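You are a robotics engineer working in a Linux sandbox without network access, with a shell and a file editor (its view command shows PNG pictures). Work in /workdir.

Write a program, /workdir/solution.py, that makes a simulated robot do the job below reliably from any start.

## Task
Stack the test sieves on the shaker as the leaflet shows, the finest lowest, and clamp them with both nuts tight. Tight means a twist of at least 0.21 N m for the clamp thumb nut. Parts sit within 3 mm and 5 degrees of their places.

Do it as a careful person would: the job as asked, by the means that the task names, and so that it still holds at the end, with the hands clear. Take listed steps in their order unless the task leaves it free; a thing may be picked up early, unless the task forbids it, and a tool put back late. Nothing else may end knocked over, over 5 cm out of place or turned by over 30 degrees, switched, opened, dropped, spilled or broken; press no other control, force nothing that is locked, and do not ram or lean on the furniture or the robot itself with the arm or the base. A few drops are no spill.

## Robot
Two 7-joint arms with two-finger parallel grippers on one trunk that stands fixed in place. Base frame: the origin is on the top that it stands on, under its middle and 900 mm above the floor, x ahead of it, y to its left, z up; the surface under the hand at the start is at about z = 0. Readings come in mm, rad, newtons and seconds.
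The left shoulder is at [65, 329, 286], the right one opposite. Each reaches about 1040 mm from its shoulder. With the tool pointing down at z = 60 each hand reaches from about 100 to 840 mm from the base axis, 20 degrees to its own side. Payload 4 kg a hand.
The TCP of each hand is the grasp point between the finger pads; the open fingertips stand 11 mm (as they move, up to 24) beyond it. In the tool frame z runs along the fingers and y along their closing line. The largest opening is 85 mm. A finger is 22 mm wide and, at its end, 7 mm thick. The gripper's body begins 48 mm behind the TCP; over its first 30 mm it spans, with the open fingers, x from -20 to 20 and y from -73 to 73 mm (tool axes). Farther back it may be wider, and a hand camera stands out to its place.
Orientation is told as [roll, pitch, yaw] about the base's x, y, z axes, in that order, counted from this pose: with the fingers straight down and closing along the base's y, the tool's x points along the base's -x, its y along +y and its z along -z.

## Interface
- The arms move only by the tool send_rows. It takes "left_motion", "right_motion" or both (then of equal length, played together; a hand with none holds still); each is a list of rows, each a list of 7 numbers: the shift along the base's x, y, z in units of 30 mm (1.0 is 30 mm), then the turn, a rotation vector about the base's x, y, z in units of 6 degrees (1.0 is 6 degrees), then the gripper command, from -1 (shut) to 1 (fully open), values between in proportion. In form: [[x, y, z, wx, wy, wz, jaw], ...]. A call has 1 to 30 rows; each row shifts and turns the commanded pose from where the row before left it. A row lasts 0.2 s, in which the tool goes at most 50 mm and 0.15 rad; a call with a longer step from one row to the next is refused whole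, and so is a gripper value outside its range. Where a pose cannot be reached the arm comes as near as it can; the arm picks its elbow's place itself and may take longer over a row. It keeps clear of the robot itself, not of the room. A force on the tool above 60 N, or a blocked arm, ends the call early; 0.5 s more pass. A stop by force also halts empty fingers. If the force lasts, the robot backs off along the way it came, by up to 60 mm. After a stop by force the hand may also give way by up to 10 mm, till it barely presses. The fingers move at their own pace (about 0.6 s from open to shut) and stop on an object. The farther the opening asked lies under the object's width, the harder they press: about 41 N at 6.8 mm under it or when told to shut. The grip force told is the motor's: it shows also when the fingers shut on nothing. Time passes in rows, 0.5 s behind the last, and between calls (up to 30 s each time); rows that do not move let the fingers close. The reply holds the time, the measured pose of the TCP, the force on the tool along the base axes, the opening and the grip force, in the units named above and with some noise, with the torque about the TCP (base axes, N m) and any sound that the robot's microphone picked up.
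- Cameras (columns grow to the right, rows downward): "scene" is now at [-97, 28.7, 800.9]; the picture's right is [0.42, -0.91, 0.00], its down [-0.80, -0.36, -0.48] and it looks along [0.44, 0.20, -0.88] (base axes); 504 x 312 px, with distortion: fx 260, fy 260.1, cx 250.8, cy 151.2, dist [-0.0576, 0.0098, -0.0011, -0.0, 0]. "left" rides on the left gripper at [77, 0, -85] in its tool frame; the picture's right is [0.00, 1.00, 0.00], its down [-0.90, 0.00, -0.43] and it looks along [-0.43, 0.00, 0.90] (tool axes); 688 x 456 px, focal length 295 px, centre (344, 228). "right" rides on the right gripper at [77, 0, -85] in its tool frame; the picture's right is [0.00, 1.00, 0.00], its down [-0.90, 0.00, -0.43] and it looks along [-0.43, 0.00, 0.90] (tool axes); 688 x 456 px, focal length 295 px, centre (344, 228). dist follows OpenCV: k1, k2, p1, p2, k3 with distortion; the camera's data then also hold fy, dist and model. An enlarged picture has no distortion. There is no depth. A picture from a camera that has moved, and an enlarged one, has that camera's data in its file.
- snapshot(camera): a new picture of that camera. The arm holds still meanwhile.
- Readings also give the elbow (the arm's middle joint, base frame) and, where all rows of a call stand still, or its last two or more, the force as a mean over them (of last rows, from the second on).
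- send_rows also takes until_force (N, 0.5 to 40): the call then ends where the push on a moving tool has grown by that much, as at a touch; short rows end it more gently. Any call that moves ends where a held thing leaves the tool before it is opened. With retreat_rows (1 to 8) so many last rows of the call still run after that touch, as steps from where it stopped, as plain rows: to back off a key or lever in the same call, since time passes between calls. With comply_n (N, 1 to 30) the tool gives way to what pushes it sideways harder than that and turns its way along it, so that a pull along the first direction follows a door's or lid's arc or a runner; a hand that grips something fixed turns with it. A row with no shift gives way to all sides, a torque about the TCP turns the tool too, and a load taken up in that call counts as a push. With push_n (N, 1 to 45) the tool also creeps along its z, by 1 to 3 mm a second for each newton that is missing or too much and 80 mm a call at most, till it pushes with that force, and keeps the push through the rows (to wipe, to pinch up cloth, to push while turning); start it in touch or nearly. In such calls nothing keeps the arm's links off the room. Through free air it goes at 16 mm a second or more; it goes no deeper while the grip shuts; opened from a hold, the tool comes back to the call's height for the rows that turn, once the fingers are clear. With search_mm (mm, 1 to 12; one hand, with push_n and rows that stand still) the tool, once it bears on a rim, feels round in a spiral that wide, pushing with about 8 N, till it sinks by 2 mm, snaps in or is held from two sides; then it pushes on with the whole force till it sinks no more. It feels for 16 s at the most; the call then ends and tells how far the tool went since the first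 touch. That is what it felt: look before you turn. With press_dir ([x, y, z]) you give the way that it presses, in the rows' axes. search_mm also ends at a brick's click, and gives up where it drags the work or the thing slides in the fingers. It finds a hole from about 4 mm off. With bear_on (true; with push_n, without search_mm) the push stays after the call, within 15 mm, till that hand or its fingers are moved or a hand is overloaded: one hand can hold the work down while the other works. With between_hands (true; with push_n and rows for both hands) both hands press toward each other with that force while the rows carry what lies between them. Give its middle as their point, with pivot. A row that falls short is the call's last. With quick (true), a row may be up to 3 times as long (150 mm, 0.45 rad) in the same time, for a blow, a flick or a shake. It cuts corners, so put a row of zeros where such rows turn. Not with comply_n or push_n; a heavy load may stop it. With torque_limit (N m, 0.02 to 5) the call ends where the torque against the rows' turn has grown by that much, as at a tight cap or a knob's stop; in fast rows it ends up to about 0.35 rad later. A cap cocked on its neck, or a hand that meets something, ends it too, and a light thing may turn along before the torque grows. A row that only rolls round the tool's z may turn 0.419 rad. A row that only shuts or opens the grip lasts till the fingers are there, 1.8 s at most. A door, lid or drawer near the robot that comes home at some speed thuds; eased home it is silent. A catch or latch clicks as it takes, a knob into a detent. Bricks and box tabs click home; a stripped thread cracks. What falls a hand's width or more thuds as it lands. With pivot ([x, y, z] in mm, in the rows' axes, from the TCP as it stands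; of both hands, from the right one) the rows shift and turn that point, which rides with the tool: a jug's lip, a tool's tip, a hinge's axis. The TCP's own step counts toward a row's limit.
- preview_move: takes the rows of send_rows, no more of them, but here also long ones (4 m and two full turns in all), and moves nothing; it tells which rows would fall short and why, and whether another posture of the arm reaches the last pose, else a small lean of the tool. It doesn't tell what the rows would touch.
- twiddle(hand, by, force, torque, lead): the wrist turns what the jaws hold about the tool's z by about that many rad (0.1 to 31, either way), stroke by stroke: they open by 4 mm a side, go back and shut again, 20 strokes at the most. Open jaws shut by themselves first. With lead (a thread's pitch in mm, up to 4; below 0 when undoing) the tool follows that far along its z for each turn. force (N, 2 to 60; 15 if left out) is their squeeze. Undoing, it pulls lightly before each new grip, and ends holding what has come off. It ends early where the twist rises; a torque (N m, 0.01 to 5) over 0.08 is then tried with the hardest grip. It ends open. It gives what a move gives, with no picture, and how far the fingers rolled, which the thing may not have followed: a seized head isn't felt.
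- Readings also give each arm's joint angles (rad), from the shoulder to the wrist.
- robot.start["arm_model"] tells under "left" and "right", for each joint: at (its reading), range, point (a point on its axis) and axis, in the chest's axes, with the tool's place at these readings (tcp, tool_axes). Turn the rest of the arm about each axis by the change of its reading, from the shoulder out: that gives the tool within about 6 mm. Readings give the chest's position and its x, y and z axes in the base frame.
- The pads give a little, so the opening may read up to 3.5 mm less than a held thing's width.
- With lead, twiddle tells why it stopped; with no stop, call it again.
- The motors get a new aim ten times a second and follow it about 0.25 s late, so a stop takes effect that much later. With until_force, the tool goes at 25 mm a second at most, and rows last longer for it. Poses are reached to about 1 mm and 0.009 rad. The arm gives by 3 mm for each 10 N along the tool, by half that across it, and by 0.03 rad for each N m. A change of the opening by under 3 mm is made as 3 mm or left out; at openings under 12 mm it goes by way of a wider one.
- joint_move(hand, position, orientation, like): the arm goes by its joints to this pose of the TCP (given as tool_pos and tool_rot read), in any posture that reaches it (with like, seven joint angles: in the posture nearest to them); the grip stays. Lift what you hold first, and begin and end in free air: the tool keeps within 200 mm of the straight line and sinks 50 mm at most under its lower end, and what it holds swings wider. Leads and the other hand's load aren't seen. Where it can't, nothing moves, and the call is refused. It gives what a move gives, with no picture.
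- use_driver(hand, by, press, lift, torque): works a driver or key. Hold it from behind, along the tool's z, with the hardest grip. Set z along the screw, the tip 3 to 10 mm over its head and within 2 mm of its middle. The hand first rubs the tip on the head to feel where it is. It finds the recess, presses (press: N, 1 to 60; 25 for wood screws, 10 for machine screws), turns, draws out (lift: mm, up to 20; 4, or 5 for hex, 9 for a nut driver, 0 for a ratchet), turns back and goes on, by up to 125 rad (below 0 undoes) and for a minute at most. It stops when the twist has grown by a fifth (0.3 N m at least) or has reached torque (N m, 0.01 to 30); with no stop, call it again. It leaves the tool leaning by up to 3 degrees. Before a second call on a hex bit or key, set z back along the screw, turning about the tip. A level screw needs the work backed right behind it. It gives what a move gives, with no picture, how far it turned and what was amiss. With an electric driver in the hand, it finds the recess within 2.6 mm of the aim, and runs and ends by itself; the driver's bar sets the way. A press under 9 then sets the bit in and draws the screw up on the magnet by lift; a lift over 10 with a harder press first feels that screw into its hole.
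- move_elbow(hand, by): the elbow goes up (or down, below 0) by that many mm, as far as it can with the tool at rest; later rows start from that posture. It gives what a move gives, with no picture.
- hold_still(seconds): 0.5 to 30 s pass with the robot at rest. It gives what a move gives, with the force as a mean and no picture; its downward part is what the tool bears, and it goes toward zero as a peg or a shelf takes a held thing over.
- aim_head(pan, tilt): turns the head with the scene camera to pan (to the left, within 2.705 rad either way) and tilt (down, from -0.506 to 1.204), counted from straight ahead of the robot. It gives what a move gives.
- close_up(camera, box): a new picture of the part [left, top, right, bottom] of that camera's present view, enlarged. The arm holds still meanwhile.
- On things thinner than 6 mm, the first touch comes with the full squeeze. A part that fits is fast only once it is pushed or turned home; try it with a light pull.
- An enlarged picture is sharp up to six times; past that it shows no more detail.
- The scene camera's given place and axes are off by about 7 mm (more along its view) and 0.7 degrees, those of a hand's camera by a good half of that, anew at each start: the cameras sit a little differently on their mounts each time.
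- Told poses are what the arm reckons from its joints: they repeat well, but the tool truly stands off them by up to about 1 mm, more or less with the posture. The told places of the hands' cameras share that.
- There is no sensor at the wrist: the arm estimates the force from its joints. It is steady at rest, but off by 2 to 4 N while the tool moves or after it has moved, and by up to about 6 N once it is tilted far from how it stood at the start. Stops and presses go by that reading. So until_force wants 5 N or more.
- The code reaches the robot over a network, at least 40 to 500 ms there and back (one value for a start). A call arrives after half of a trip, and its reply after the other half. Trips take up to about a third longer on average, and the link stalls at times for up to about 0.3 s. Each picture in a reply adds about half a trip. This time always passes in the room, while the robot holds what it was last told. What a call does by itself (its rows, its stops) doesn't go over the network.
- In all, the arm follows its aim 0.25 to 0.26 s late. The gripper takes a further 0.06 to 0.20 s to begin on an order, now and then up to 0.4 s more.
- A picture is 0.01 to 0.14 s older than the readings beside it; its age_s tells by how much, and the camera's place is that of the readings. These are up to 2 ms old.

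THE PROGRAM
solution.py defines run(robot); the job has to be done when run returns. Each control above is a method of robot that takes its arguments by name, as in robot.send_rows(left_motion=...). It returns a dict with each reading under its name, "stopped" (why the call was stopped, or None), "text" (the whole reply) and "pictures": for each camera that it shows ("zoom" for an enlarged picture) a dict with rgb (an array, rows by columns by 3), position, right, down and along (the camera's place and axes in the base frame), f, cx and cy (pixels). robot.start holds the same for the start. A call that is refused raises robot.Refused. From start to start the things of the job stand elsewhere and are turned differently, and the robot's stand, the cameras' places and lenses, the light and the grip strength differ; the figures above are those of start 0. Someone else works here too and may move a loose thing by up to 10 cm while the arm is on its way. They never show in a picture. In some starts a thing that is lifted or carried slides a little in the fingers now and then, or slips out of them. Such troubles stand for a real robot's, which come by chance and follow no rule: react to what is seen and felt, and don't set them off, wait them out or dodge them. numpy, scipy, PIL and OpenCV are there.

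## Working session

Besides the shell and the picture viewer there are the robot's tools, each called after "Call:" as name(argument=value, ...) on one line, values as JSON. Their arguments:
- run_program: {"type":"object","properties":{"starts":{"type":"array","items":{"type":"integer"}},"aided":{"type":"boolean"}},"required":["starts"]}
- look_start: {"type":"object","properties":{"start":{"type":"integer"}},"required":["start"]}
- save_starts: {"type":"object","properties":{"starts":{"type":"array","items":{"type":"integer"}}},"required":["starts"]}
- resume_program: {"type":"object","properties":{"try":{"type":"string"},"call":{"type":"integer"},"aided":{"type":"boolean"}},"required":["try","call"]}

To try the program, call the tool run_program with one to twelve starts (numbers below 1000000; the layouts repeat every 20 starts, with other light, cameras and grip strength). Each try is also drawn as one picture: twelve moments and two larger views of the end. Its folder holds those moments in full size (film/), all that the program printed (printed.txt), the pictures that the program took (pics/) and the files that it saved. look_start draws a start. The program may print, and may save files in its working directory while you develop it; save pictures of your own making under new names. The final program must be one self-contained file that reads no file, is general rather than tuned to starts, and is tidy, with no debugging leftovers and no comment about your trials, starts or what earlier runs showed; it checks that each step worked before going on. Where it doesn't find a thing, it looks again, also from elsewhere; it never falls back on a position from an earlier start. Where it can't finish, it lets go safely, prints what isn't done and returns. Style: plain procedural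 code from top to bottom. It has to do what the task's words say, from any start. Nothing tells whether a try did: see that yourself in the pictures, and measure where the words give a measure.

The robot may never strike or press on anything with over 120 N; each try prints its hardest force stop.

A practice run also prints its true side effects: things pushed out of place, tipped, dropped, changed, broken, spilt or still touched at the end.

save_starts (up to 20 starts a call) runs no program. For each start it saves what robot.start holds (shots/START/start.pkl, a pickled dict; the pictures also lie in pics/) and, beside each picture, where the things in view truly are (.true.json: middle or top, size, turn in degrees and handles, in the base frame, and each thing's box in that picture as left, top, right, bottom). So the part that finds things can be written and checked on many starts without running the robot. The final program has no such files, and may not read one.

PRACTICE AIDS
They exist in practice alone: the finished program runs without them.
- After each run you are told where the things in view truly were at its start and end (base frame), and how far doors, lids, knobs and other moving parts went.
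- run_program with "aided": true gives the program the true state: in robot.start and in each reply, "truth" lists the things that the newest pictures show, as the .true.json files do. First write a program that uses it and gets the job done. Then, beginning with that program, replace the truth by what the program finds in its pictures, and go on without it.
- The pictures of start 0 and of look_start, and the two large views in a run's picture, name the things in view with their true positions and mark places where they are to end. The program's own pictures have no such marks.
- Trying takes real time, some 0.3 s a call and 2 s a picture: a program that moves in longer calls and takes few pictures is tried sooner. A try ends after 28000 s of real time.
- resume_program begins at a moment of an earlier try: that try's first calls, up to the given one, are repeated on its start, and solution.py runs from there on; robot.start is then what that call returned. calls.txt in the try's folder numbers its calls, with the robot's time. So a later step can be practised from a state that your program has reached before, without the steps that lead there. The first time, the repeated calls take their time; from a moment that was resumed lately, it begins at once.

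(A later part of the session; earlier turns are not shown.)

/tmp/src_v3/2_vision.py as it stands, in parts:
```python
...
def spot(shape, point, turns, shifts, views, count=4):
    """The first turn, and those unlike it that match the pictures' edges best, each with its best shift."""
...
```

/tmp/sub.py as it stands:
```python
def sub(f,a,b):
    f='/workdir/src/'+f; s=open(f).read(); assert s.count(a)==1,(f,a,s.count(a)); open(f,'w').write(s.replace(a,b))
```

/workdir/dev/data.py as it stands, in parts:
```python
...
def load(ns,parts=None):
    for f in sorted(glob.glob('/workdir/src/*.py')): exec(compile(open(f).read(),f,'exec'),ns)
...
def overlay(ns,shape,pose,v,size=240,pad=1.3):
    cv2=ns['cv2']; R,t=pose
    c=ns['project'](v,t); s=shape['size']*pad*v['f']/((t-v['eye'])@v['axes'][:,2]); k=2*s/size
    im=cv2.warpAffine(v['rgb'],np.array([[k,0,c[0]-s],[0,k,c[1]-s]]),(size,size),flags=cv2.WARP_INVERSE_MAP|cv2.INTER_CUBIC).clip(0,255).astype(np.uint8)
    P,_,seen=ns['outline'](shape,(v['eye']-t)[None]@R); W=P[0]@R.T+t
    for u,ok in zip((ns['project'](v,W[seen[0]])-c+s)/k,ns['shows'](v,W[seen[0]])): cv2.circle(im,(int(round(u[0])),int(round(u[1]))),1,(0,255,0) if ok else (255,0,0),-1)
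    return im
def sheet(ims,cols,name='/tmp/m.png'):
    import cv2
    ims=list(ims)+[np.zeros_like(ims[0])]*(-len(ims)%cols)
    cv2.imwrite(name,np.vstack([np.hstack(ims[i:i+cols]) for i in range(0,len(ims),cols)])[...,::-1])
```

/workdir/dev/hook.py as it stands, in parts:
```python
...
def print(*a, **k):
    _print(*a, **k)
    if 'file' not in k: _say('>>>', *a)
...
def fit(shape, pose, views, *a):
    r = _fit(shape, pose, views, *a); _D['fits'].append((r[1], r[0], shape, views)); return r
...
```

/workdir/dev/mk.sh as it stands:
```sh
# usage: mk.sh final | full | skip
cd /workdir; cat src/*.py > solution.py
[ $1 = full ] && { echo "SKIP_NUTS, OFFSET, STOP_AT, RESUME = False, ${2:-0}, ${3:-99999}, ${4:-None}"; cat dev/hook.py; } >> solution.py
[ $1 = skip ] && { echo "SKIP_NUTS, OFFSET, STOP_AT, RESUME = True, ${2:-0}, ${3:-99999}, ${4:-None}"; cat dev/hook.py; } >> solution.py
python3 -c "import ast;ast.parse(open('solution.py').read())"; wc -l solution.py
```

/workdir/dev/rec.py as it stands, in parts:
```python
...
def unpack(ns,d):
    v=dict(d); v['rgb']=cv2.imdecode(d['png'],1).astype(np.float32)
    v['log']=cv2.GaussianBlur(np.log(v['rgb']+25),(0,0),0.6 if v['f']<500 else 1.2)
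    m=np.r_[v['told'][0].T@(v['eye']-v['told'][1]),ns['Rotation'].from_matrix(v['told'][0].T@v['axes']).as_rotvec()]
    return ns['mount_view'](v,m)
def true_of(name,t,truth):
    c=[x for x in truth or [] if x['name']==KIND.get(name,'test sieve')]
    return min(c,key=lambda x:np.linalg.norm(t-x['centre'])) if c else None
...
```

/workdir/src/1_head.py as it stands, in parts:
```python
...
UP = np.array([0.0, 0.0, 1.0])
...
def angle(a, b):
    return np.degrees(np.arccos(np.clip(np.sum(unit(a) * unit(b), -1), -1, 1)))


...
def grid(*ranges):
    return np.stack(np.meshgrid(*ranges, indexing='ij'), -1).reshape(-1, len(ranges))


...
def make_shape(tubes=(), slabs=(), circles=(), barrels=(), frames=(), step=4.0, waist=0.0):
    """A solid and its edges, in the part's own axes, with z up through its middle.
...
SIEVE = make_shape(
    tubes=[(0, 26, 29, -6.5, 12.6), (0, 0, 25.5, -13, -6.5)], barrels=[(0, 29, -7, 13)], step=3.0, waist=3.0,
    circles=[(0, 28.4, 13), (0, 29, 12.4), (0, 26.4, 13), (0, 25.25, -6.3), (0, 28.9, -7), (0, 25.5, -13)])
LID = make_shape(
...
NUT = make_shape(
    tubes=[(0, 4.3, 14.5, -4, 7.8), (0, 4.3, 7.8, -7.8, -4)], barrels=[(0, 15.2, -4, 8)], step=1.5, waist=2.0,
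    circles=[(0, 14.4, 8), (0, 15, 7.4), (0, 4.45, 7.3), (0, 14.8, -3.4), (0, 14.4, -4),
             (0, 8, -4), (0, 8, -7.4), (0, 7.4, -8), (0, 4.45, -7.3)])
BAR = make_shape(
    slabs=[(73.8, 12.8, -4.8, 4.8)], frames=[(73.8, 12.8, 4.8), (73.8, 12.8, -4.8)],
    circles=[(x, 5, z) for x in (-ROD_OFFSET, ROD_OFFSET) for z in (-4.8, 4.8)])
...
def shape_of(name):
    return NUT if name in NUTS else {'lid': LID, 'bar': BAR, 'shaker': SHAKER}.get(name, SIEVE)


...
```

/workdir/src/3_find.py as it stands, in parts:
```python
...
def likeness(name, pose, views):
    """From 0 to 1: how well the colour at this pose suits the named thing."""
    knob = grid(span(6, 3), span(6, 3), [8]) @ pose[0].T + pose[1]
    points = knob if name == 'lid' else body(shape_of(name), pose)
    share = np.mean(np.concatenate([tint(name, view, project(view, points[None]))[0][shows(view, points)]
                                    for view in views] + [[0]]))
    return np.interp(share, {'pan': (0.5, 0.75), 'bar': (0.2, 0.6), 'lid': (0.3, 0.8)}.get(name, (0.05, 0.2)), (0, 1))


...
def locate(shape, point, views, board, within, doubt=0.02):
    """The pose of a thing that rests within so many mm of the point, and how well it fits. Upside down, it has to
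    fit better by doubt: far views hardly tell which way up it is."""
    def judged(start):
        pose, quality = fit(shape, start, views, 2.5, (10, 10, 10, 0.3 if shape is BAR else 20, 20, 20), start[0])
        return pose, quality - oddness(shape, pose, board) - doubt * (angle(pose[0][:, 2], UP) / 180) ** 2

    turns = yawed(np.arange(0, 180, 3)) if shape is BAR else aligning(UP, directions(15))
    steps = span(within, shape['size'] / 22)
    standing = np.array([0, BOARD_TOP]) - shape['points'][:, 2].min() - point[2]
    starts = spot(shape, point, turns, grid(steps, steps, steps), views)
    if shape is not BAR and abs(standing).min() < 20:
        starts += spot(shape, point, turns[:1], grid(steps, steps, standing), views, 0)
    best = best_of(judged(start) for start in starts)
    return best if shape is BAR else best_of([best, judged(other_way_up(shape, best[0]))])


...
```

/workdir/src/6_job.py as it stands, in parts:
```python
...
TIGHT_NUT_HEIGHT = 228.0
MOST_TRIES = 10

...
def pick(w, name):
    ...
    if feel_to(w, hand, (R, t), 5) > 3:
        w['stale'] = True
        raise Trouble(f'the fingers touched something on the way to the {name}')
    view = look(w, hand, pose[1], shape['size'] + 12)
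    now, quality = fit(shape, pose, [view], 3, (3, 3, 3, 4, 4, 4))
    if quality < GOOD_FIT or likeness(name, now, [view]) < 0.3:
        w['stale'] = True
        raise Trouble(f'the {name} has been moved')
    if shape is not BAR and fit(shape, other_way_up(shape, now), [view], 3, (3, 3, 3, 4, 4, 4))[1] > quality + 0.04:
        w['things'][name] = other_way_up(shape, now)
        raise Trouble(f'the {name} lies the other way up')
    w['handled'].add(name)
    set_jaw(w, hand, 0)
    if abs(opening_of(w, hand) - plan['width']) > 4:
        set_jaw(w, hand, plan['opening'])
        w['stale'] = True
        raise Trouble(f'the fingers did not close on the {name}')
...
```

```bash
cd /workdir; for s in 503 510; do echo == $s; grep -v "bias\|Not done" runs/026_start$s/log.txt | sed 's/survey .*| pan/survey pan/; s/| firs.*//' | cut -c1-170; done
```

```text
== 503
   128 c64 survey pan [ 331. -187.   23.] 3 
   128 c64 plan_grasp pan right slant 39 lean 140
   183 c77 inspect pan #0 q 0.41 at [ 330.4 -186.3   25. ] tilt 0.0 err [0.4 0.7 0. ] true tilt 0
   183 c77 plan_grasp pan right slant 40 lean 140
   198 c85 pick pan #1 q 0.50 at [ 329.6 -187.2   24.5] tilt 1.2 err [ -31.4   27.8 -291.5] true tilt 1 held [ 1.6  0.  17.1] lean 40.8 open 57.7
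   198 c86 measure_held pan #2 q 0.51 at [ 357.  -214.7  314.3] tilt 0.7 err [-4.   0.3 -1.7] true tilt 1 held [-0.9  0.3 20. ] lean 40.5 open 57.7
   223 c96 set_down pan 
   223 DEV tilt now 0.0
   223 c97 plan_grasp pan right slant 14 lean 70
   249 c107 inspect pan #3 q 0.09 at [ 417.1 -303.2   20.6] tilt 55.8 err [ 2.1 18.8 -4.4] true tilt 0
   249 c107 pick pan 
   249 >>> Trouble: the pan is not where it was seen
   372 c170 survey pan [ 415. -322.   25.] 2 
   372 c170 plan_grasp pan right slant 42 lean 140
   436 c184 inspect pan #4 q 0.51 at [ 415.4 -322.7   25. ] tilt 0.0 err [ 0.4 -0.7  0. ] true tilt 0
   436 c184 plan_grasp pan right slant 40 lean 140
   451 c192 pick pan #5 q 0.45 at [ 414.9 -323.2   28.9] tilt 174.9 err [ -14.1  -70.2 -288.1] true tilt 1 held [-2.3  0.  17. ] lean 36.1 open 58.0
   451 c193 measure_held pan #6 q 0.48 at [ 429.4 -254.   315.6] tilt 4.9 err [ 0.4 -1.  -0.4] true tilt 1 held [-2.6 -0.4 17.4] lean 35.3 open 58.0
   474 c204 set_down pan 
   474 DEV tilt now 0.0
   474 c205 plan_grasp pan right slant 23 lean 70
   490 c214 inspect pan #7 q 0.12 at [ 434.9 -258.3   15.7] tilt 41.3 err [  0.9 -14.3  -9.3] true tilt 0
   490 c214 pick pan 
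   490 >>> Trouble: the pan is not where it was seen
   620 c274 survey pan [ 434. -243.   25.] 2 
   620 c274 plan_grasp pan right slant 39 lean 140
   678 c286 inspect pan #8 q 0.54 at [ 434.6 -244.5   25. ] tilt 0.0 err [ 0.6 -0.5  0. ] true tilt 0
   678 c286 plan_grasp pan right slant 40 lean 140
   692 c294 pick pan #9 q 0.49 at [ 433.7 -242.4   24.4] tilt 1.3 err [  23.7   68.6 -292.6] true tilt 0 held [ 1.4  0.  17.1] lean 40.6 open 57.7
   692 c295 measure_held pan #10 q 0.46 at [ 412.  -302.1  315.2] tilt 1.0 err [ 1.   8.9 -0.8] true tilt 0 held [-3.3  0.9 23.2] lean 39.6 open 57.7
   715 c306 set_down pan 
   715 DEV tilt now 0.0
   715 c307 plan_grasp pan right slant 5 lean 80
   728 c315 inspect pan #11 q 0.15 at [ 439.1 -276.2   36. ] tilt 60.9 err [30.1 49.8 11. ] true tilt 0
   728 c315 pick pan 
   728 >>> Trouble: the pan is not where it was seen
   859 c379 survey pan [ 409. -326.   25.] 2 
   859 c379 plan_grasp pan left slant 51 lean 130
   912 c389 inspect pan #12 q 0.45 at [ 408.8 -324.9   25. ] tilt 0.0 err [-0.2  1.1  0. ] true tilt 0
   912 c389 plan_grasp pan left slant 50 lean 130
   928 c397 pick pan #13 q 0.50 at [ 408.7 -325.5   25.5] tilt 2.4 err [ -13.3  -81.5 -292.5] true tilt 0 held [-1.3  0.  15.4] lean 50.3 open 56.8
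   928 c398 measure_held pan #14 q 0.48 at [ 421.9 -243.9  318.3] tilt 3.0 err [-0.1  0.1  0.3] true tilt 0 held [-1.5 -0.  16.8] lean 51.3 open 56.8
   954 c410 set_down pan 
   954 DEV tilt now 0.0
   954 c411 plan_grasp pan left slant 22 lean 70
   970 c420 inspect pan #15 q 0.13 at [ 444.2 -302.7   15.5] tilt 125.4 err [-15.8   4.3  -9.5] true tilt 0
   970 c420 pick pan 
   970 >>> Trouble: the pan is not where it was seen
  1098 c482 survey pan [ 460. -306.   25.] 1 
  1098 c482 plan_grasp pan left slant 51 lean 130
  1163 c498 inspect pan #16 q 0.53 at [ 459.9 -305.4   25. ] tilt 0.0 err [-0.1  1.6  0. ] true tilt 0
  1163 c498 plan_grasp pan left slant 50 lean 130
  1178 c506 pick pan #17 q 0.49 at [ 460.2 -306.    24.5] tilt 2.2 err [  74.2  -39.  -294.5] true tilt 0 held [-1.4  0.  15.5] lean 47.9 open 57.1
  1178 c507 measure_held pan #18 q 0.54 at [ 385.7 -266.9  320. ] tilt 1.9 err [-0.3  1.1  1. ] true tilt 0 held [-0.7  0.4 14.4] lean 49.4 open 57.1
  1204 c518 set_down pan 
  1204 DEV tilt now 25.0
  1204 c519 plan_grasp pan right slant 28 lean 50
  1234 c533 inspect pan #19 q 0.13 at [ 409.3 -299.8   61. ] tilt 71.5 err [-65.7   8.2  39. ] true tilt 25
  1234 c533 pick pan 
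  1234 >>> Trouble: the pan is not where it was seen
  1348 c592 survey pan [ 474. -308.   20.] 26 
  1348 c592 plan_grasp pan left slant 46 lean 110
  1391 c600 inspect pan #20 q 0.54 at [ 474.3 -306.5   22.4] tilt 24.6 err [-0.7  1.5  0.4] true tilt 25
  1391 c600 plan_grasp pan left slant 57 lean 100
  1408 c608 pick pan #21 q 0.64 at [ 474.7 -306.8   22.3] tilt 24.8 err [  82.7  -38.8 -297.7] true tilt 24 held [-1.7 -0.  14.7] lean 79.7 open 57.7
  1408 c609 measure_held pan #22 q 0.66 at [ 392.  -267.3  320.2] tilt 24.1 err [-0.   0.7  0.2] true tilt 24 held [-2.1 -0.4 14.6] lean 79.6 open 57.7
  1436 c620 set_down pan 
  1436 DEV tilt now 180.0
  1436 DEV overturned pan
  1556 c683 survey pan [ 395. -277.   20.] 1 
  1556 c683 plan_grasp pan left slant 1 lean 0
  1618 c698 inspect pan #23 q 0.23 at [ 394.  -277.2   19.7] tilt 167.2 err [-1.  -0.2 -5.3] true tilt 180
  1618 c698 pick pan 
  1618 >>> Trouble: the pan is not where it was seen
  1737 c758 survey pan [ 395. -277.   20.] 2 
  1737 c758 plan_grasp pan left slant 2 lean 0
  1800 c773 inspect pan #24 q 0.32 at [ 395.7 -276.1   26.3] tilt 177.4 err [0.7 0.9 1.3] true tilt 180
  1800 c773 plan_grasp pan left slant 41 lean 140
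  1825 c783 pick pan #25 q 0.33 at [ 394.6 -277.7   20.5] tilt 9.4 err [-0.4 -0.7 -4.5] true tilt 180
  1825 >>> Trouble: the pan lies the other way up
  1829 c785 plan_grasp pan right slant 4 lean 0
  1853 c798 inspect pan #26 q 0.34 at [ 395.2 -277.2   25.2] tilt 179.5 err [ 0.2 -0.2  0.2] true tilt 180
  1853 c798 plan_grasp pan right slant 40 lean 140
  1876 c808 pick pan #27 q 0.34 at [ 395.4 -278.3   19.8] tilt 7.0 err [ 0.4 -1.3 -5.2] true tilt 180
  1876 >>> Trouble: the pan lies the other way up
  1880 c810 plan_grasp pan left slant 3 lean 0
  1916 c826 inspect pan #28 q 0.26 at [ 393.2 -272.9   25. ] tilt 0.0 err [-1.8  4.1  0. ] true tilt 180
  1916 c826 plan_grasp pan left slant 0 lean 0
  1923 c830 pick pan #29 q 0.16 at [ 392.9 -272.8   25. ] tilt 3.4 err [-2.1  4.2  0. ] true tilt 180
  1923 >>> Trouble: the pan has been moved
  2054 c894 survey pan [ 395. -277.   19.] 1 
  2054 c894 plan_grasp pan right slant 1 lean 0
  2103 c903 inspect pan #30 q 0.31 at [ 395.4 -277.    26.5] tilt 176.9 err [0.4 0.  1.5] true tilt 180
  2103 c903 plan_grasp pan right slant 37 lean 140
  2125 c915 pick pan #31 q 0.45 at [ 395.2 -277.8   24.9] tilt 179.5 err [ -24.8  -62.8 -293.1] true tilt 180 held [ 4.4  0.  12.8] lean 142.2 open 58.0
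  2125 c916 measure_held pan #32 q 0.43 at [ 419.2 -216.1  317. ] tilt 179.4 err [-0.8 -0.1 -0. ] true tilt 180 held [ 4.5 -0.2 13.2] lean 142.2 open 58.0
  2125 c916 plan_placing pan none
  2152 c927 set_down pan 
== 510
   116 c64 survey pan [ 420. -190.   23.] 2 
   116 c64 plan_grasp pan right slant 40 lean 140
   175 c78 inspect pan #0 q 0.51 at [ 420.4 -191.    25. ] tilt 0.0 err [0.4 0.  0. ] true tilt 0
   175 c78 plan_grasp pan right slant 40 lean 140
   188 c86 pick pan #1 q 0.44 at [ 420.2 -191.4   24.2] tilt 3.4 err [  -3.8  -71.4 -292.8] true tilt 0 held [-2.8  0.  16.5] lean 36.5 open 57.7
   188 c87 measure_held pan #2 q 0.47 at [ 423.9 -120.7  316.7] tilt 4.0 err [-0.1 -0.7 -0.3] true tilt 0 held [-2.6  0.3 16.3] lean 36.2 open 57.7
   213 c98 set_down pan 
   213 DEV tilt now 0.0
   213 c99 plan_grasp pan right slant 29 lean 60
   228 c108 inspect pan #3 q 0.15 at [ 377.8 -159.4   19.4] tilt 45.0 err [-5.2 13.6 -5.6] true tilt 0
   228 c108 pick pan 
   228 >>> Trouble: the pan is not where it was seen
   336 c171 survey pan [ 383. -172.   23.] 2 
   336 c171 plan_grasp pan right slant 38 lean 140
   391 c185 inspect pan #4 q 0.44 at [ 383.4 -170.    25. ] tilt 0.0 err [0.4 3.  0. ] true tilt 0
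   391 c185 plan_grasp pan right slant 40 lean 140
   404 c193 pick pan #5 q 0.43 at [ 383.6 -171.3   24.5] tilt 1.6 err [  49.6  -20.3 -292.5] true tilt 1 held [ 1.3  0.  17.1] lean 40.6 open 57.7
   404 c194 measure_held pan #6 q 0.49 at [ 333.3 -153.   314.9] tilt 0.4 err [ 0.3 -2.  -2.1] true tilt 1 held [-0.9 -0.2 21.5] lean 40.5 open 57.7
   424 c204 set_down pan 
   424 DEV tilt now 0.0
   424 c205 plan_grasp pan right slant 36 lean 50
   446 c215 inspect pan #7 q 0.13 at [274.5 -39.5  19.8] tilt 138.9 err [11.5 -3.5 -5.2] true tilt 0
   446 c215 pick pan 
   446 >>> Trouble: the pan is not where it was seen
   562 c275 survey pan [263. -36.  21.] 2 
   562 c275 plan_grasp pan left slant 39 lean 140
   606 c283 inspect pan #8 q 0.41 at [263. -35.  25.] tilt 0.0 err [0. 1. 0.] true tilt 0
   606 c283 plan_grasp pan left slant 40 lean 140
   619 c291 pick pan #9 q 0.46 at [263.1 -35.1  25.1] tilt 1.5 err [  77.1  -99.1 -290.9] true tilt 0 held [ 3.3  0.  15.3] lean 40.7 open 57.2
   619 c292 measure_held pan #10 q 0.52 at [185.3  67.4 316.1] tilt 0.9 err [-0.7  3.4  0.1] true tilt 0 held [ 2.2  0.1 17. ] lean 40.1 open 57.2
   639 c302 set_down pan 
   639 DEV tilt now 90.0
   639 c303 plan_grasp pan left slant 30 lean 60
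   651 c312 inspect pan #11 q 0.36 at [ 356.6 -138.1   41. ] tilt 88.7 err [0.6 1.9 0. ] true tilt 90
   651 c312 plan_grasp pan left slant 31 lean 60
   656 c316 pick pan #12 q 0.34 at [ 355.8 -138.7   40.9] tilt 90.7 err [-0.2  1.3 -0.1] true tilt 90
   656 >>> Trouble: the pan has been moved
   765 c378 survey pan [ 358. -137.   25.] 6 
   765 c378 plan_grasp pan right slant 49 lean 130
   812 c387 inspect pan #13 q 0.36 at [ 353.7 -136.9   41.1] tilt 90.7 err [-2.3  3.1  0.1] true tilt 90
   812 c387 plan_grasp pan left slant 29 lean 60
   854 c409 pick pan #14 q 0.43 at [ 355.4 -139.6   40.5] tilt 91.2 err [  67.4  -25.6 -277.5] true tilt 90 held [-5.   0.  11.8] lean 120.7 open 57.7
   854 c410 measure_held pan #15 q 0.47 at [ 287.  -114.1  314.4] tilt 90.4 err [-1.  -0.1 -3.6] true tilt 89 held [-7.4 -0.3 14.1] lean 119.5 open 57.7
   873 c421 set_down pan 
   873 DEV tilt now 180.0
   873 DEV overturned pan
   987 c483 survey pan [ 340. -139.   20.] 1 
   987 c483 plan_grasp pan right slant 1 lean 0
  1025 c490 inspect pan #16 q 0.26 at [ 342.8 -137.8   13.8] tilt 2.6 err [  3.8   1.2 -11.2] true tilt 180
  1025 c490 pick pan 
  1025 >>> Trouble: the pan is not where it was seen
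  1141 c552 survey pan [ 340. -139.   20.] 3 
  1141 c552 plan_grasp pan left slant 3 lean 0
  1184 c560 inspect pan #17 q 0.22 at [ 335.  -133.3   16.1] tilt 21.1 err [-4.   5.7 -8.9] true tilt 180
  1184 c560 pick pan 
  1184 >>> Trouble: the pan is not where it was seen
  1297 c622 survey pan [ 340. -138.   22.] 6 
  1297 c622 plan_grasp pan left slant 6 lean 0
  1356 c637 inspect pan #18 q 0.20 at [ 336.4 -137.2   21.1] tilt 17.8 err [-2.6  1.8 -3.9] true tilt 180
  1356 c637 pick pan 
  1356 >>> Trouble: the pan is not where it was seen
  1463 c697 survey  200  [451. 241.  25.] 1 | 400  [451. -98.  25.] 3 | 600  [209. 358.  24.] 6 | 800  [ 334. -226.   27.] 2 | 1000 [322. 231.  26.] 1 | 1200 [ 229. -127.
  1463 >>> Trouble: the pan is not to be seen
  1609 c760 survey  200  [451. 241.  24.] 2 | 400  [451. -98.  24.] 7 | 600  [209. 358.  24.] 6 | 800  [ 334. -227.   26.] 2 | 1000 [322. 231.  27.] 1 | 1200 [ 229. -128.
  1609 >>> Trouble: the pan is not to be seen
  1755 c822 survey pan [ 224. -185.   33.] 79 
  1755 c822 plan_grasp pan left slant 16 lean 80
  1814 c838 inspect pan #19 q 0.14 at [ 215.8 -193.7    2.6] tilt 75.5 err [-123.2  -54.7  -22.4] true tilt 180
  1814 c838 pick pan 
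  1814 >>> Trouble: the pan is not where it was seen
  1925 c897 survey  200  [451. 241.  26.] 2 | 400  [451. -98.  25.] 3 | 600  [209. 357.  24.] 6 | 800  [ 334. -226.   27.] 2 | 1000 [322. 231.  27.] 1 | 1200 [ 229. -128.
  1925 >>> Trouble: the pan is not to be seen
  2073 c961 survey pan [546.  -6.  34.] 58 
  2073 c961 plan_grasp pan right slant 25 lean 80
  2129 c975 inspect pan #20 q 0.20 at [571.2 -11.8  50.2] tilt 119.5 err [232.2 127.2  25.2] true tilt 180
  2129 c975 pick pan 
  2129 >>> Trouble: the pan is not where it was seen
  2234 c1035 survey  200  [452. 241.  25.] 1 | 400  [451. -98.  25.] 1 | 600  [209. 357.  24.] 7 | 800  [ 335. -226.   27.] 2 | 1000 [322. 231.  27.] 0 | 1200 [ 229. -127
  2234 >>> Trouble: the pan is not to be seen
```

View /workdir/runs/026_start503/sheet0.jpg

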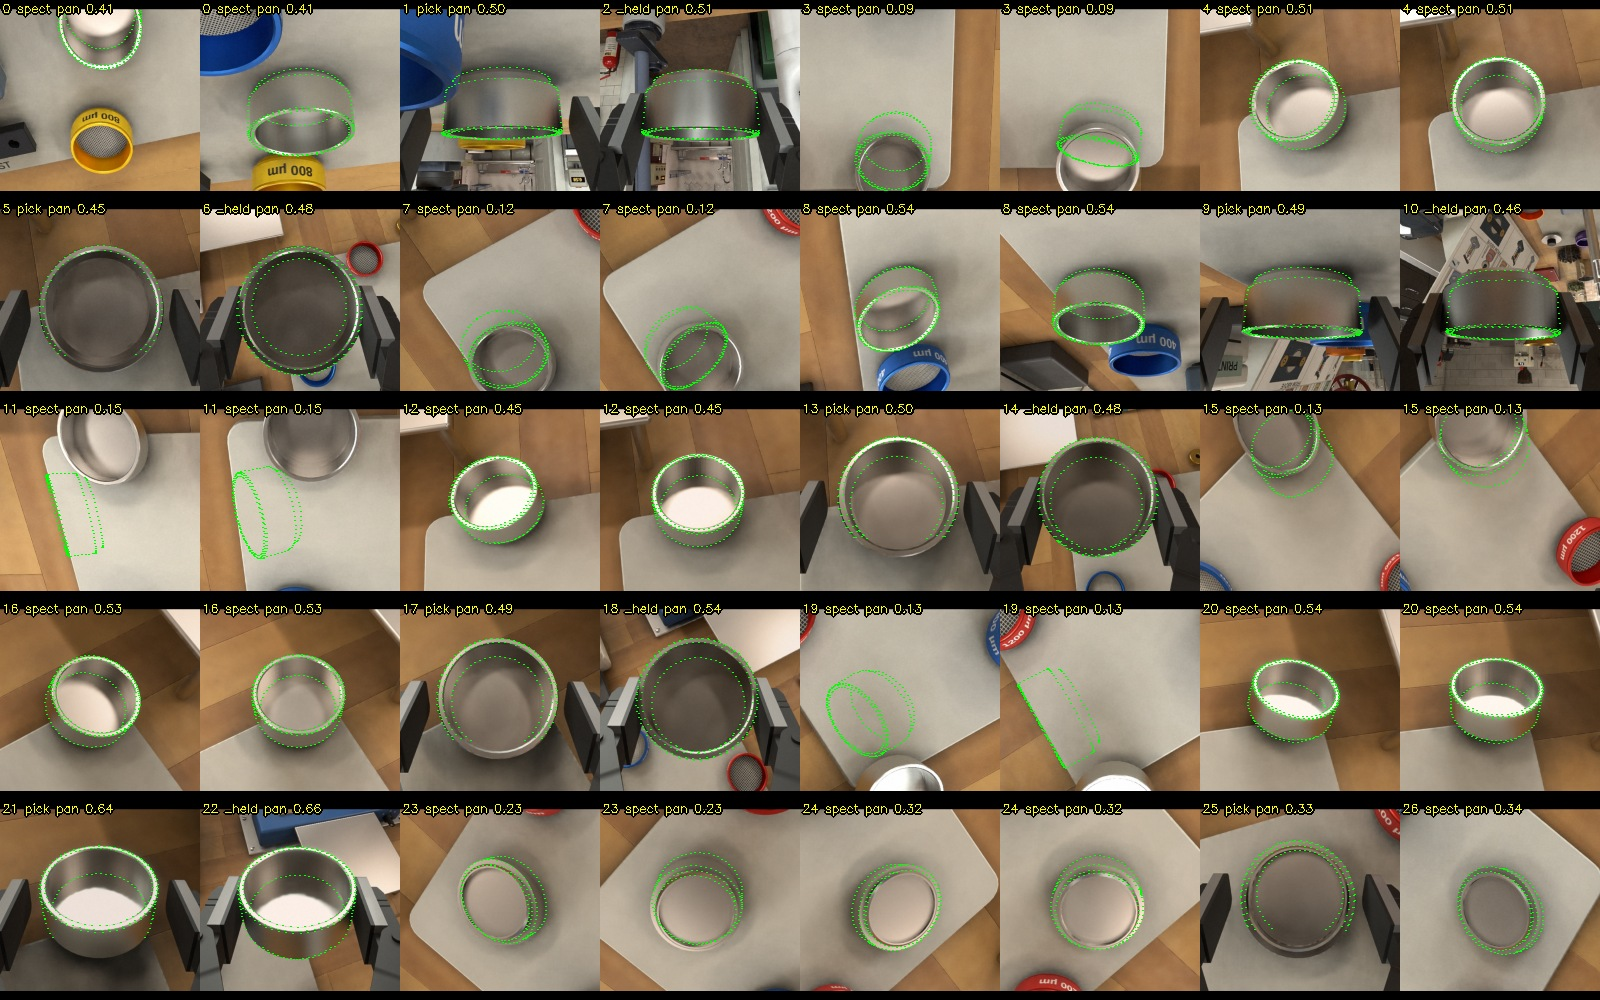

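View /workdir/runs/026_start510/sheet0.jpg

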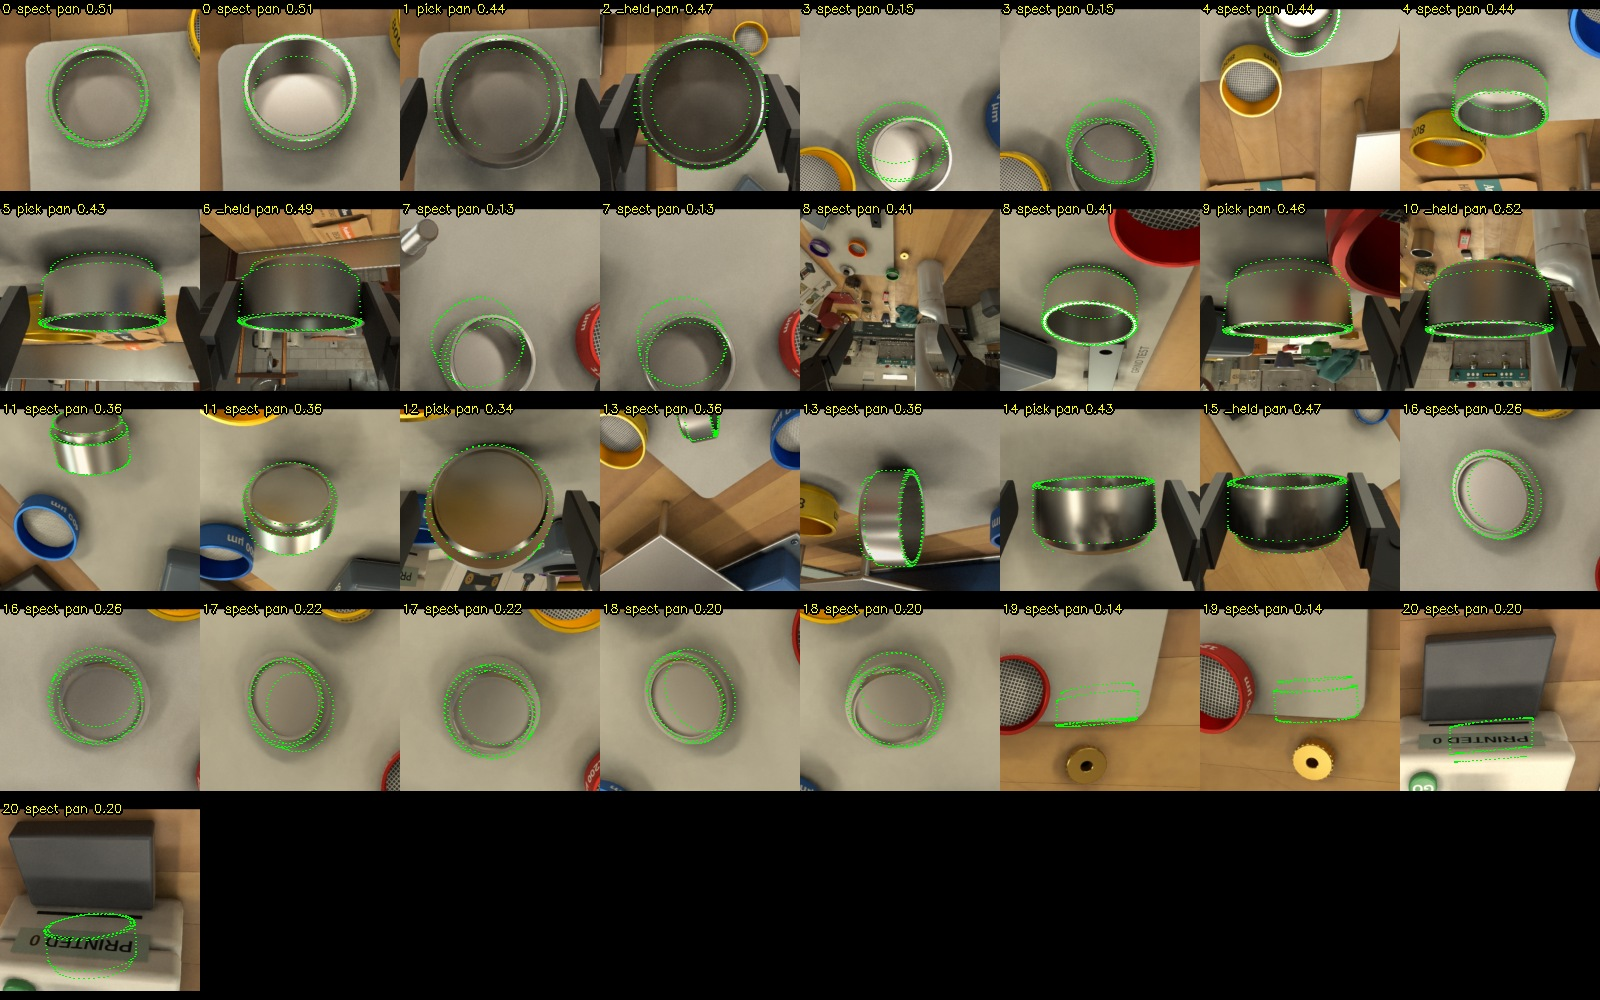

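```bash
cd /workdir; bash dev/mk.sh final; cat > /tmp/a.py <<'E'
import sys; sys.path.insert(0,'/workdir/dev')
from rec import *
load(globals())
def mk(extra):
    return make_shape(tubes=[(0, 26, 29, -6.5, 12.6), (0, 0, 25.5, -13, -6.5)], barrels=[(0, 29, -7, 13)], step=3.0, waist=3.0,
    circles=[(0, 28.4, 13), (0, 29, 12.4), (0, 26.4, 13), (0, 25.25, -6.3), (0, 28.9, -7), (0, 25.5, -13)]+extra)
A=pickle.load(open('runs/026_start503/rec.pkl','rb'))['rec']; B=pickle.load(open('runs/026_start510/rec.pkl','rb'))['rec']
ims=[]; FL=np.diag([1.,-1,-1])
for r in [A[k] for k in (25,27,31,23,24,26,28)]+[B[k] for k in (16,17,18)]:
    V=[unpack(globals(),d) for d in (r['views'][-2:] if r['fn']=='inspect' else r['views'][-1:])]
    T=true_of('pan',r['pose'][1],V[-1]['truth']); c=np.array(T['centre'],float); s=''
    for ex in ([],[(0,22.5,-13)],[(0,23,-13)],[(0,23.5,-13)],[(0,24,-13)]):
        p,q=fit(mk(ex),(FL,c),V,2.5); s+=' | %.2f dz %.1f t%.0f'%(q,p[1][2]-c[2],angle(p[0][:,2],UP))
    print(r['fn'],s)
    if len(ims)<6 and r['fn']=='pick': ims.append(overlay(globals(),mk([(0,23,-13)]),(FL,c-[0,0,0.5]),V[-1],520,1.15))
sheet(ims,3)
E
python3 /tmp/a.py
```

```text
1452 solution.py
pick  | 0.26 dz -0.3 t175 | 0.27 dz 0.5 t177 | 0.32 dz -0.2 t178 | 0.32 dz 0.3 t175 | 0.29 dz 0.2 t172
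pick  | 0.28 dz 0.0 t163 | 0.22 dz 4.5 t158 | 0.16 dz 5.8 t168 | 0.19 dz 5.8 t167 | 0.14 dz 6.6 t164
pick  | 0.46 dz -0.1 t179 | 0.44 dz -0.0 t180 | 0.47 dz -0.0 t180 | 0.49 dz -0.1 t180 | 0.50 dz -0.1 t180
inspect  | 0.26 dz -2.2 t177 | 0.25 dz -1.3 t174 | 0.32 dz -2.0 t176 | 0.32 dz -2.3 t178 | 0.35 dz -2.5 t178
inspect  | 0.25 dz 1.3 t177 | 0.29 dz 0.8 t177 | 0.34 dz -0.4 t178 | 0.36 dz -1.0 t178 | 0.39 dz -0.1 t179
inspect  | 0.26 dz 0.4 t180 | 0.33 dz 0.5 t180 | 0.32 dz 0.3 t179 | 0.37 dz -0.1 t179 | 0.14 dz 0.5 t179
inspect  | 0.30 dz 1.1 t176 | 0.32 dz 1.0 t176 | 0.30 dz 0.3 t176 | 0.33 dz 0.9 t176 | 0.33 dz 1.1 t177
inspect  | 0.28 dz -1.6 t178 | 0.26 dz -3.0 t179 | 0.30 dz -1.0 t178 | 0.34 dz -1.8 t179 | 0.32 dz -1.9 t177
inspect  | 0.23 dz -0.9 t179 | 0.23 dz -1.4 t179 | 0.25 dz -0.7 t179 | 0.28 dz -1.5 t179 | 0.23 dz -2.0 t179
inspect  | 0.28 dz -1.9 t179 | 0.27 dz -1.9 t179 | 0.32 dz -2.0 t178 | 0.33 dz -2.2 t178 | 0.32 dz -2.2 t179
```

View /tmp/m.png

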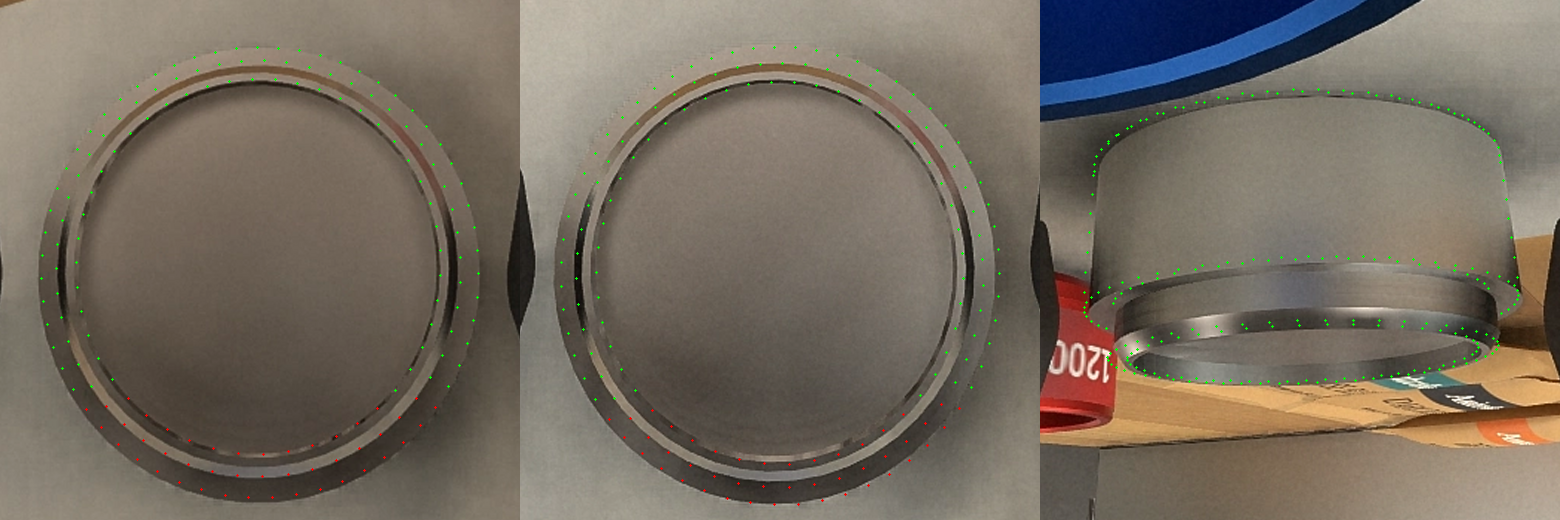

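```bash
cd /workdir; cat > /tmp/a.py <<'E'
import sys; sys.path.insert(0,'/workdir/dev')
from rec import *
load(globals())
def mk(extra):
    return make_shape(tubes=[(0, 26, 29, -6.5, 12.6), (0, 0, 25.5, -11, -6.5), (0,0,24,-13,-11)] if extra[0][2]>-13 else [(0, 26, 29, -6.5, 12.6), (0, 0, 25.5, -13, -6.5)], barrels=[(0, 29, -7, 13)], step=3.0, waist=3.0,
    circles=[(0, 28.4, 13), (0, 29, 12.4), (0, 26.4, 13), (0, 25.25, -6.3), (0, 28.9, -7)]+extra)
M=[mk([(0,25.5,-13)]),mk([(0,25.5,-13),(0,23.6,-13)]),mk([(0,25.5,-11.2),(0,23.6,-13)])]
FL=np.diag([1.,-1,-1])
if sys.argv[1]=='0':
  A=pickle.load(open('runs/026_start503/rec.pkl','rb'))['rec']; B=pickle.load(open('runs/026_start510/rec.pkl','rb'))['rec']
  for r in [A[k] for k in (23,24,26,28,30)]+[B[k] for k in (16,17,18)]:
    V=[unpack(globals(),d) for d in r['views'][-2:]]
    T=true_of('pan',r['pose'][1],V[-1]['truth']); c=np.array(T['centre'],float); s=''
    for S in M[1:]:
        p,q=locate(S,r['w']['things']['pan'][1],V,r['w']['board'],22); s+=' | %.2f %s t%.0f'%(q,p[1]-c,angle(p[0][:,2],UP))
    print(s,flush=True)
else:
  G={}
  for f in ('024_start74','024_start77','023_start72'):
    for r in pickle.load(open('runs/%s/rec.pkl'%f,'rb'))['rec']:
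      if shape_of(r['name']) is SIEVE and r['fn'] in('inspect','pick','measure_held','check_seated','measure_stack') and r['views']:
        V=[unpack(globals(),d) for d in (r['views'][-2:] if r['fn']=='inspect' else r['views'][-1:])]
        if r['fn']=='measure_held': V[0]['free'][:]=1
        F=[fit(S,r['pose'],V,2.5) for S in M]
        G.setdefault(r['fn'],[]).append([f[1] for f in F]+[np.linalg.norm(f[0][1]-F[0][0][1]) for f in F[1:]])
  for k,v in G.items(): print(k,len(v),np.mean(v,0),np.min(v,0)[:3],np.max(v,0)[3:])
E
python3 /tmp/a.py 0 > /tmp/o1 & python3 /tmp/a.py 1; wait; cat /tmp/o1
```

```text
inspect 25 [0.63 0.59 0.58 0.   0.03] [0.43 0.4  0.4 ] [0.   0.13]
pick 25 [0.54 0.5  0.48 0.   0.23] [0.07 0.07 0.06] [0.   2.58]
measure_held 66 [0.59 0.55 0.55 0.   0.15] [0.27 0.26 0.26] [0.   6.83]
check_seated 14 [0.61 0.57 0.57 0.   0.12] [0.44 0.41 0.41] [0.   1.64]
measure_stack 21 [0.29 0.28 0.28 0.   0.23] [0. 0. 0.] [0.   1.87]
 | 0.19 [-2.2   3.5   3.78] t173 | 0.18 [-2.1   3.48  3.88] t172
 | 0.35 [ 0.28  0.63 -0.42] t178 | 0.39 [ 0.39  0.81 -0.37] t179
 | 0.35 [ 0.24 -0.23  0.18] t179 | 0.36 [ 0.36 -0.06  0.76] t180
 | 0.26 [-1.    2.91  2.71] t177 | 0.23 [-1.38  3.08  0.15] t172
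 | 0.32 [-0.06  1.16 -2.73] t175 | 0.27 [ 0.12  1.52 -2.71] t173
 | 0.20 [ 3.3   0.66 -4.19] t175 | 0.18 [ 2.9   0.09 -5.33] t175
 | 0.06 [ -1.71   4.02 -12.04] t175 | 0.07 [-2.84  4.12 -3.84] t176
 | 0.14 [-2.05  3.77 -2.12] t174 | 0.14 [-3.01  3.41 -1.74] t179
```

```bash
cd /workdir; python3 - <<'E'
import sys; sys.path.insert(0,'/tmp')
from sub import sub
sub('1_head.py',"(0, 28.9, -7), (0, 25.5, -13)])","(0, 28.9, -7), (0, 25.5, -13),\n             (0, 23.6, -13)])")
sub('3_find.py',"""        starts += spot(shape, point, turns[:1], grid(steps, steps, standing), views, 0)
""","""        for level in (turns[:1], turns[-1:]):
            starts += spot(shape, point, level, grid(steps, steps, standing), views, 0)
""")
sub('3_find.py',"{'pan': (0.5, 0.75),","{'pan': (0.35, 0.75),")
sub('6_job.py',"if shape is not BAR and fit(shape, other_way_up","if shape is NUT and fit(shape, other_way_up")
sub('6_job.py',"MOST_TRIES = 10","MOST_TRIES = 12")
E
cat > /tmp/a.py <<'E'
import sys; sys.path.insert(0,'/workdir/dev')
from rec import *
load(globals())
if sys.argv[1]=='0':
  A=pickle.load(open('runs/026_start503/rec.pkl','rb'))['rec']; B=pickle.load(open('runs/026_start510/rec.pkl','rb'))['rec']
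  L=[A[k] for k in (23,24,26,28,30,0,4,8,12,16,20)]+[B[k] for k in (16,17,18,0,4,8,11,13)]
else:
  L=[r for f in ('024_start74','024_start77','023_start72') for r in pickle.load(open('runs/%s/rec.pkl'%f,'rb'))['rec'] if r['fn']=='inspect' and r['name'] in('pan','lid','800 um sieve','first nut')]
for r in L:
    V=[unpack(globals(),d) for d in r['views'][-2:]]; n=r['name']
    T=true_of(n,r['pose'][1],V[-1]['truth']); c=np.array(T['centre'],float)
    p,q=locate(shape_of(n),r['w']['things'][n][1],V,r['w']['board'],22)
    print(n[:4],'%.2f %s t%.0f true %s'%(q,p[1]-c,angle(p[0][:,2],UP),T.get('tilt',0)),flush=True)
E
python3 /tmp/a.py 0 > /tmp/o1 & python3 /tmp/a.py 1 > /tmp/o2; wait; paste /tmp/o1 /tmp/o2; awk 'length>120{print FILENAME": "FNR}' src/*.py; bash dev/mk.sh final
```

```text
pan 0.19 [-2.2   3.5   3.78] t173 true 180	pan 0.40 [ 0.78  0.43 -1.01] t1 true 0
pan 0.35 [ 0.28  0.63 -0.42] t178 true 180	800  0.59 [ 0.6   0.3  -1.14] t26 true 27
pan 0.35 [ 0.24 -0.23  0.18] t179 true 180	800  0.58 [ 1.18 -0.02 -0.5 ] t0 true 0
pan 0.26 [-1.    2.91  2.71] t177 true 180	lid 0.55 [ 0.5   0.92 -1.74] t1 true 0
pan 0.32 [-0.06  1.16 -2.73] t175 true 180	lid 0.51 [-0.08  1.21 -0.77] t0 true 0
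pan 0.39 [-0.79  1.02 -0.79] t2 true 0	firs 0.33 [ 1.28  0.76 -2.37] t0 true 0
pan 0.47 [ 0.24 -1.46 -2.03] t1 true 0	pan 0.42 [ 0.51  0.02 -0.68] t0 true 0
pan 0.50 [ 0.66 -0.22 -0.18] t0 true 0	800  0.62 [ 0.36 -0.54 -1.34] t0 true 0
pan 0.43 [-0.34  0.28 -1.36] t1 true 0	lid 0.54 [ 0.33 -0.72 -0.91] t0 true 0
pan 0.50 [-0.03  1.53 -0.15] t1 true 0	firs 0.35 [-0.44  0.52 -1.77] t3 true 0
pan 0.49 [-0.46  1.4  -0.15] t25 true 25	pan 0.51 [-0.59  0.43 -0.49] t1 true 0
pan 0.26 [ 1.41 -0.22  0.93] t176 true 180	pan 0.37 [ 0.23  0.86 -1.98] t1 true 0
pan 0.08 [ -1.13   2.34 -10.13] t179 true 180	800  0.58 [-0.42  0.17 -1.65] t1 true 0
pan 0.16 [-3.08  2.56 -0.15] t173 true 180	lid 0.51 [-0.83 -0.06  0.16] t0 true 0
pan 0.47 [0.38 0.15 0.26] t1 true 0	lid 0.56 [-1.02  0.58 -1.4 ] t1 true 0
pan 0.40 [ 0.05  0.69 -1.52] t2 true 0	firs 0.41 [-0.51  0.85 -1.23] t1 true 0
pan 0.38 [-0.01 -1.09  1.21] t1 true 0	
pan 0.37 [0.43 1.55 0.31] t89 true 90	
pan 0.33 [-0.4   0.82 -0.83] t91 true 90	
1454 solution.py
```

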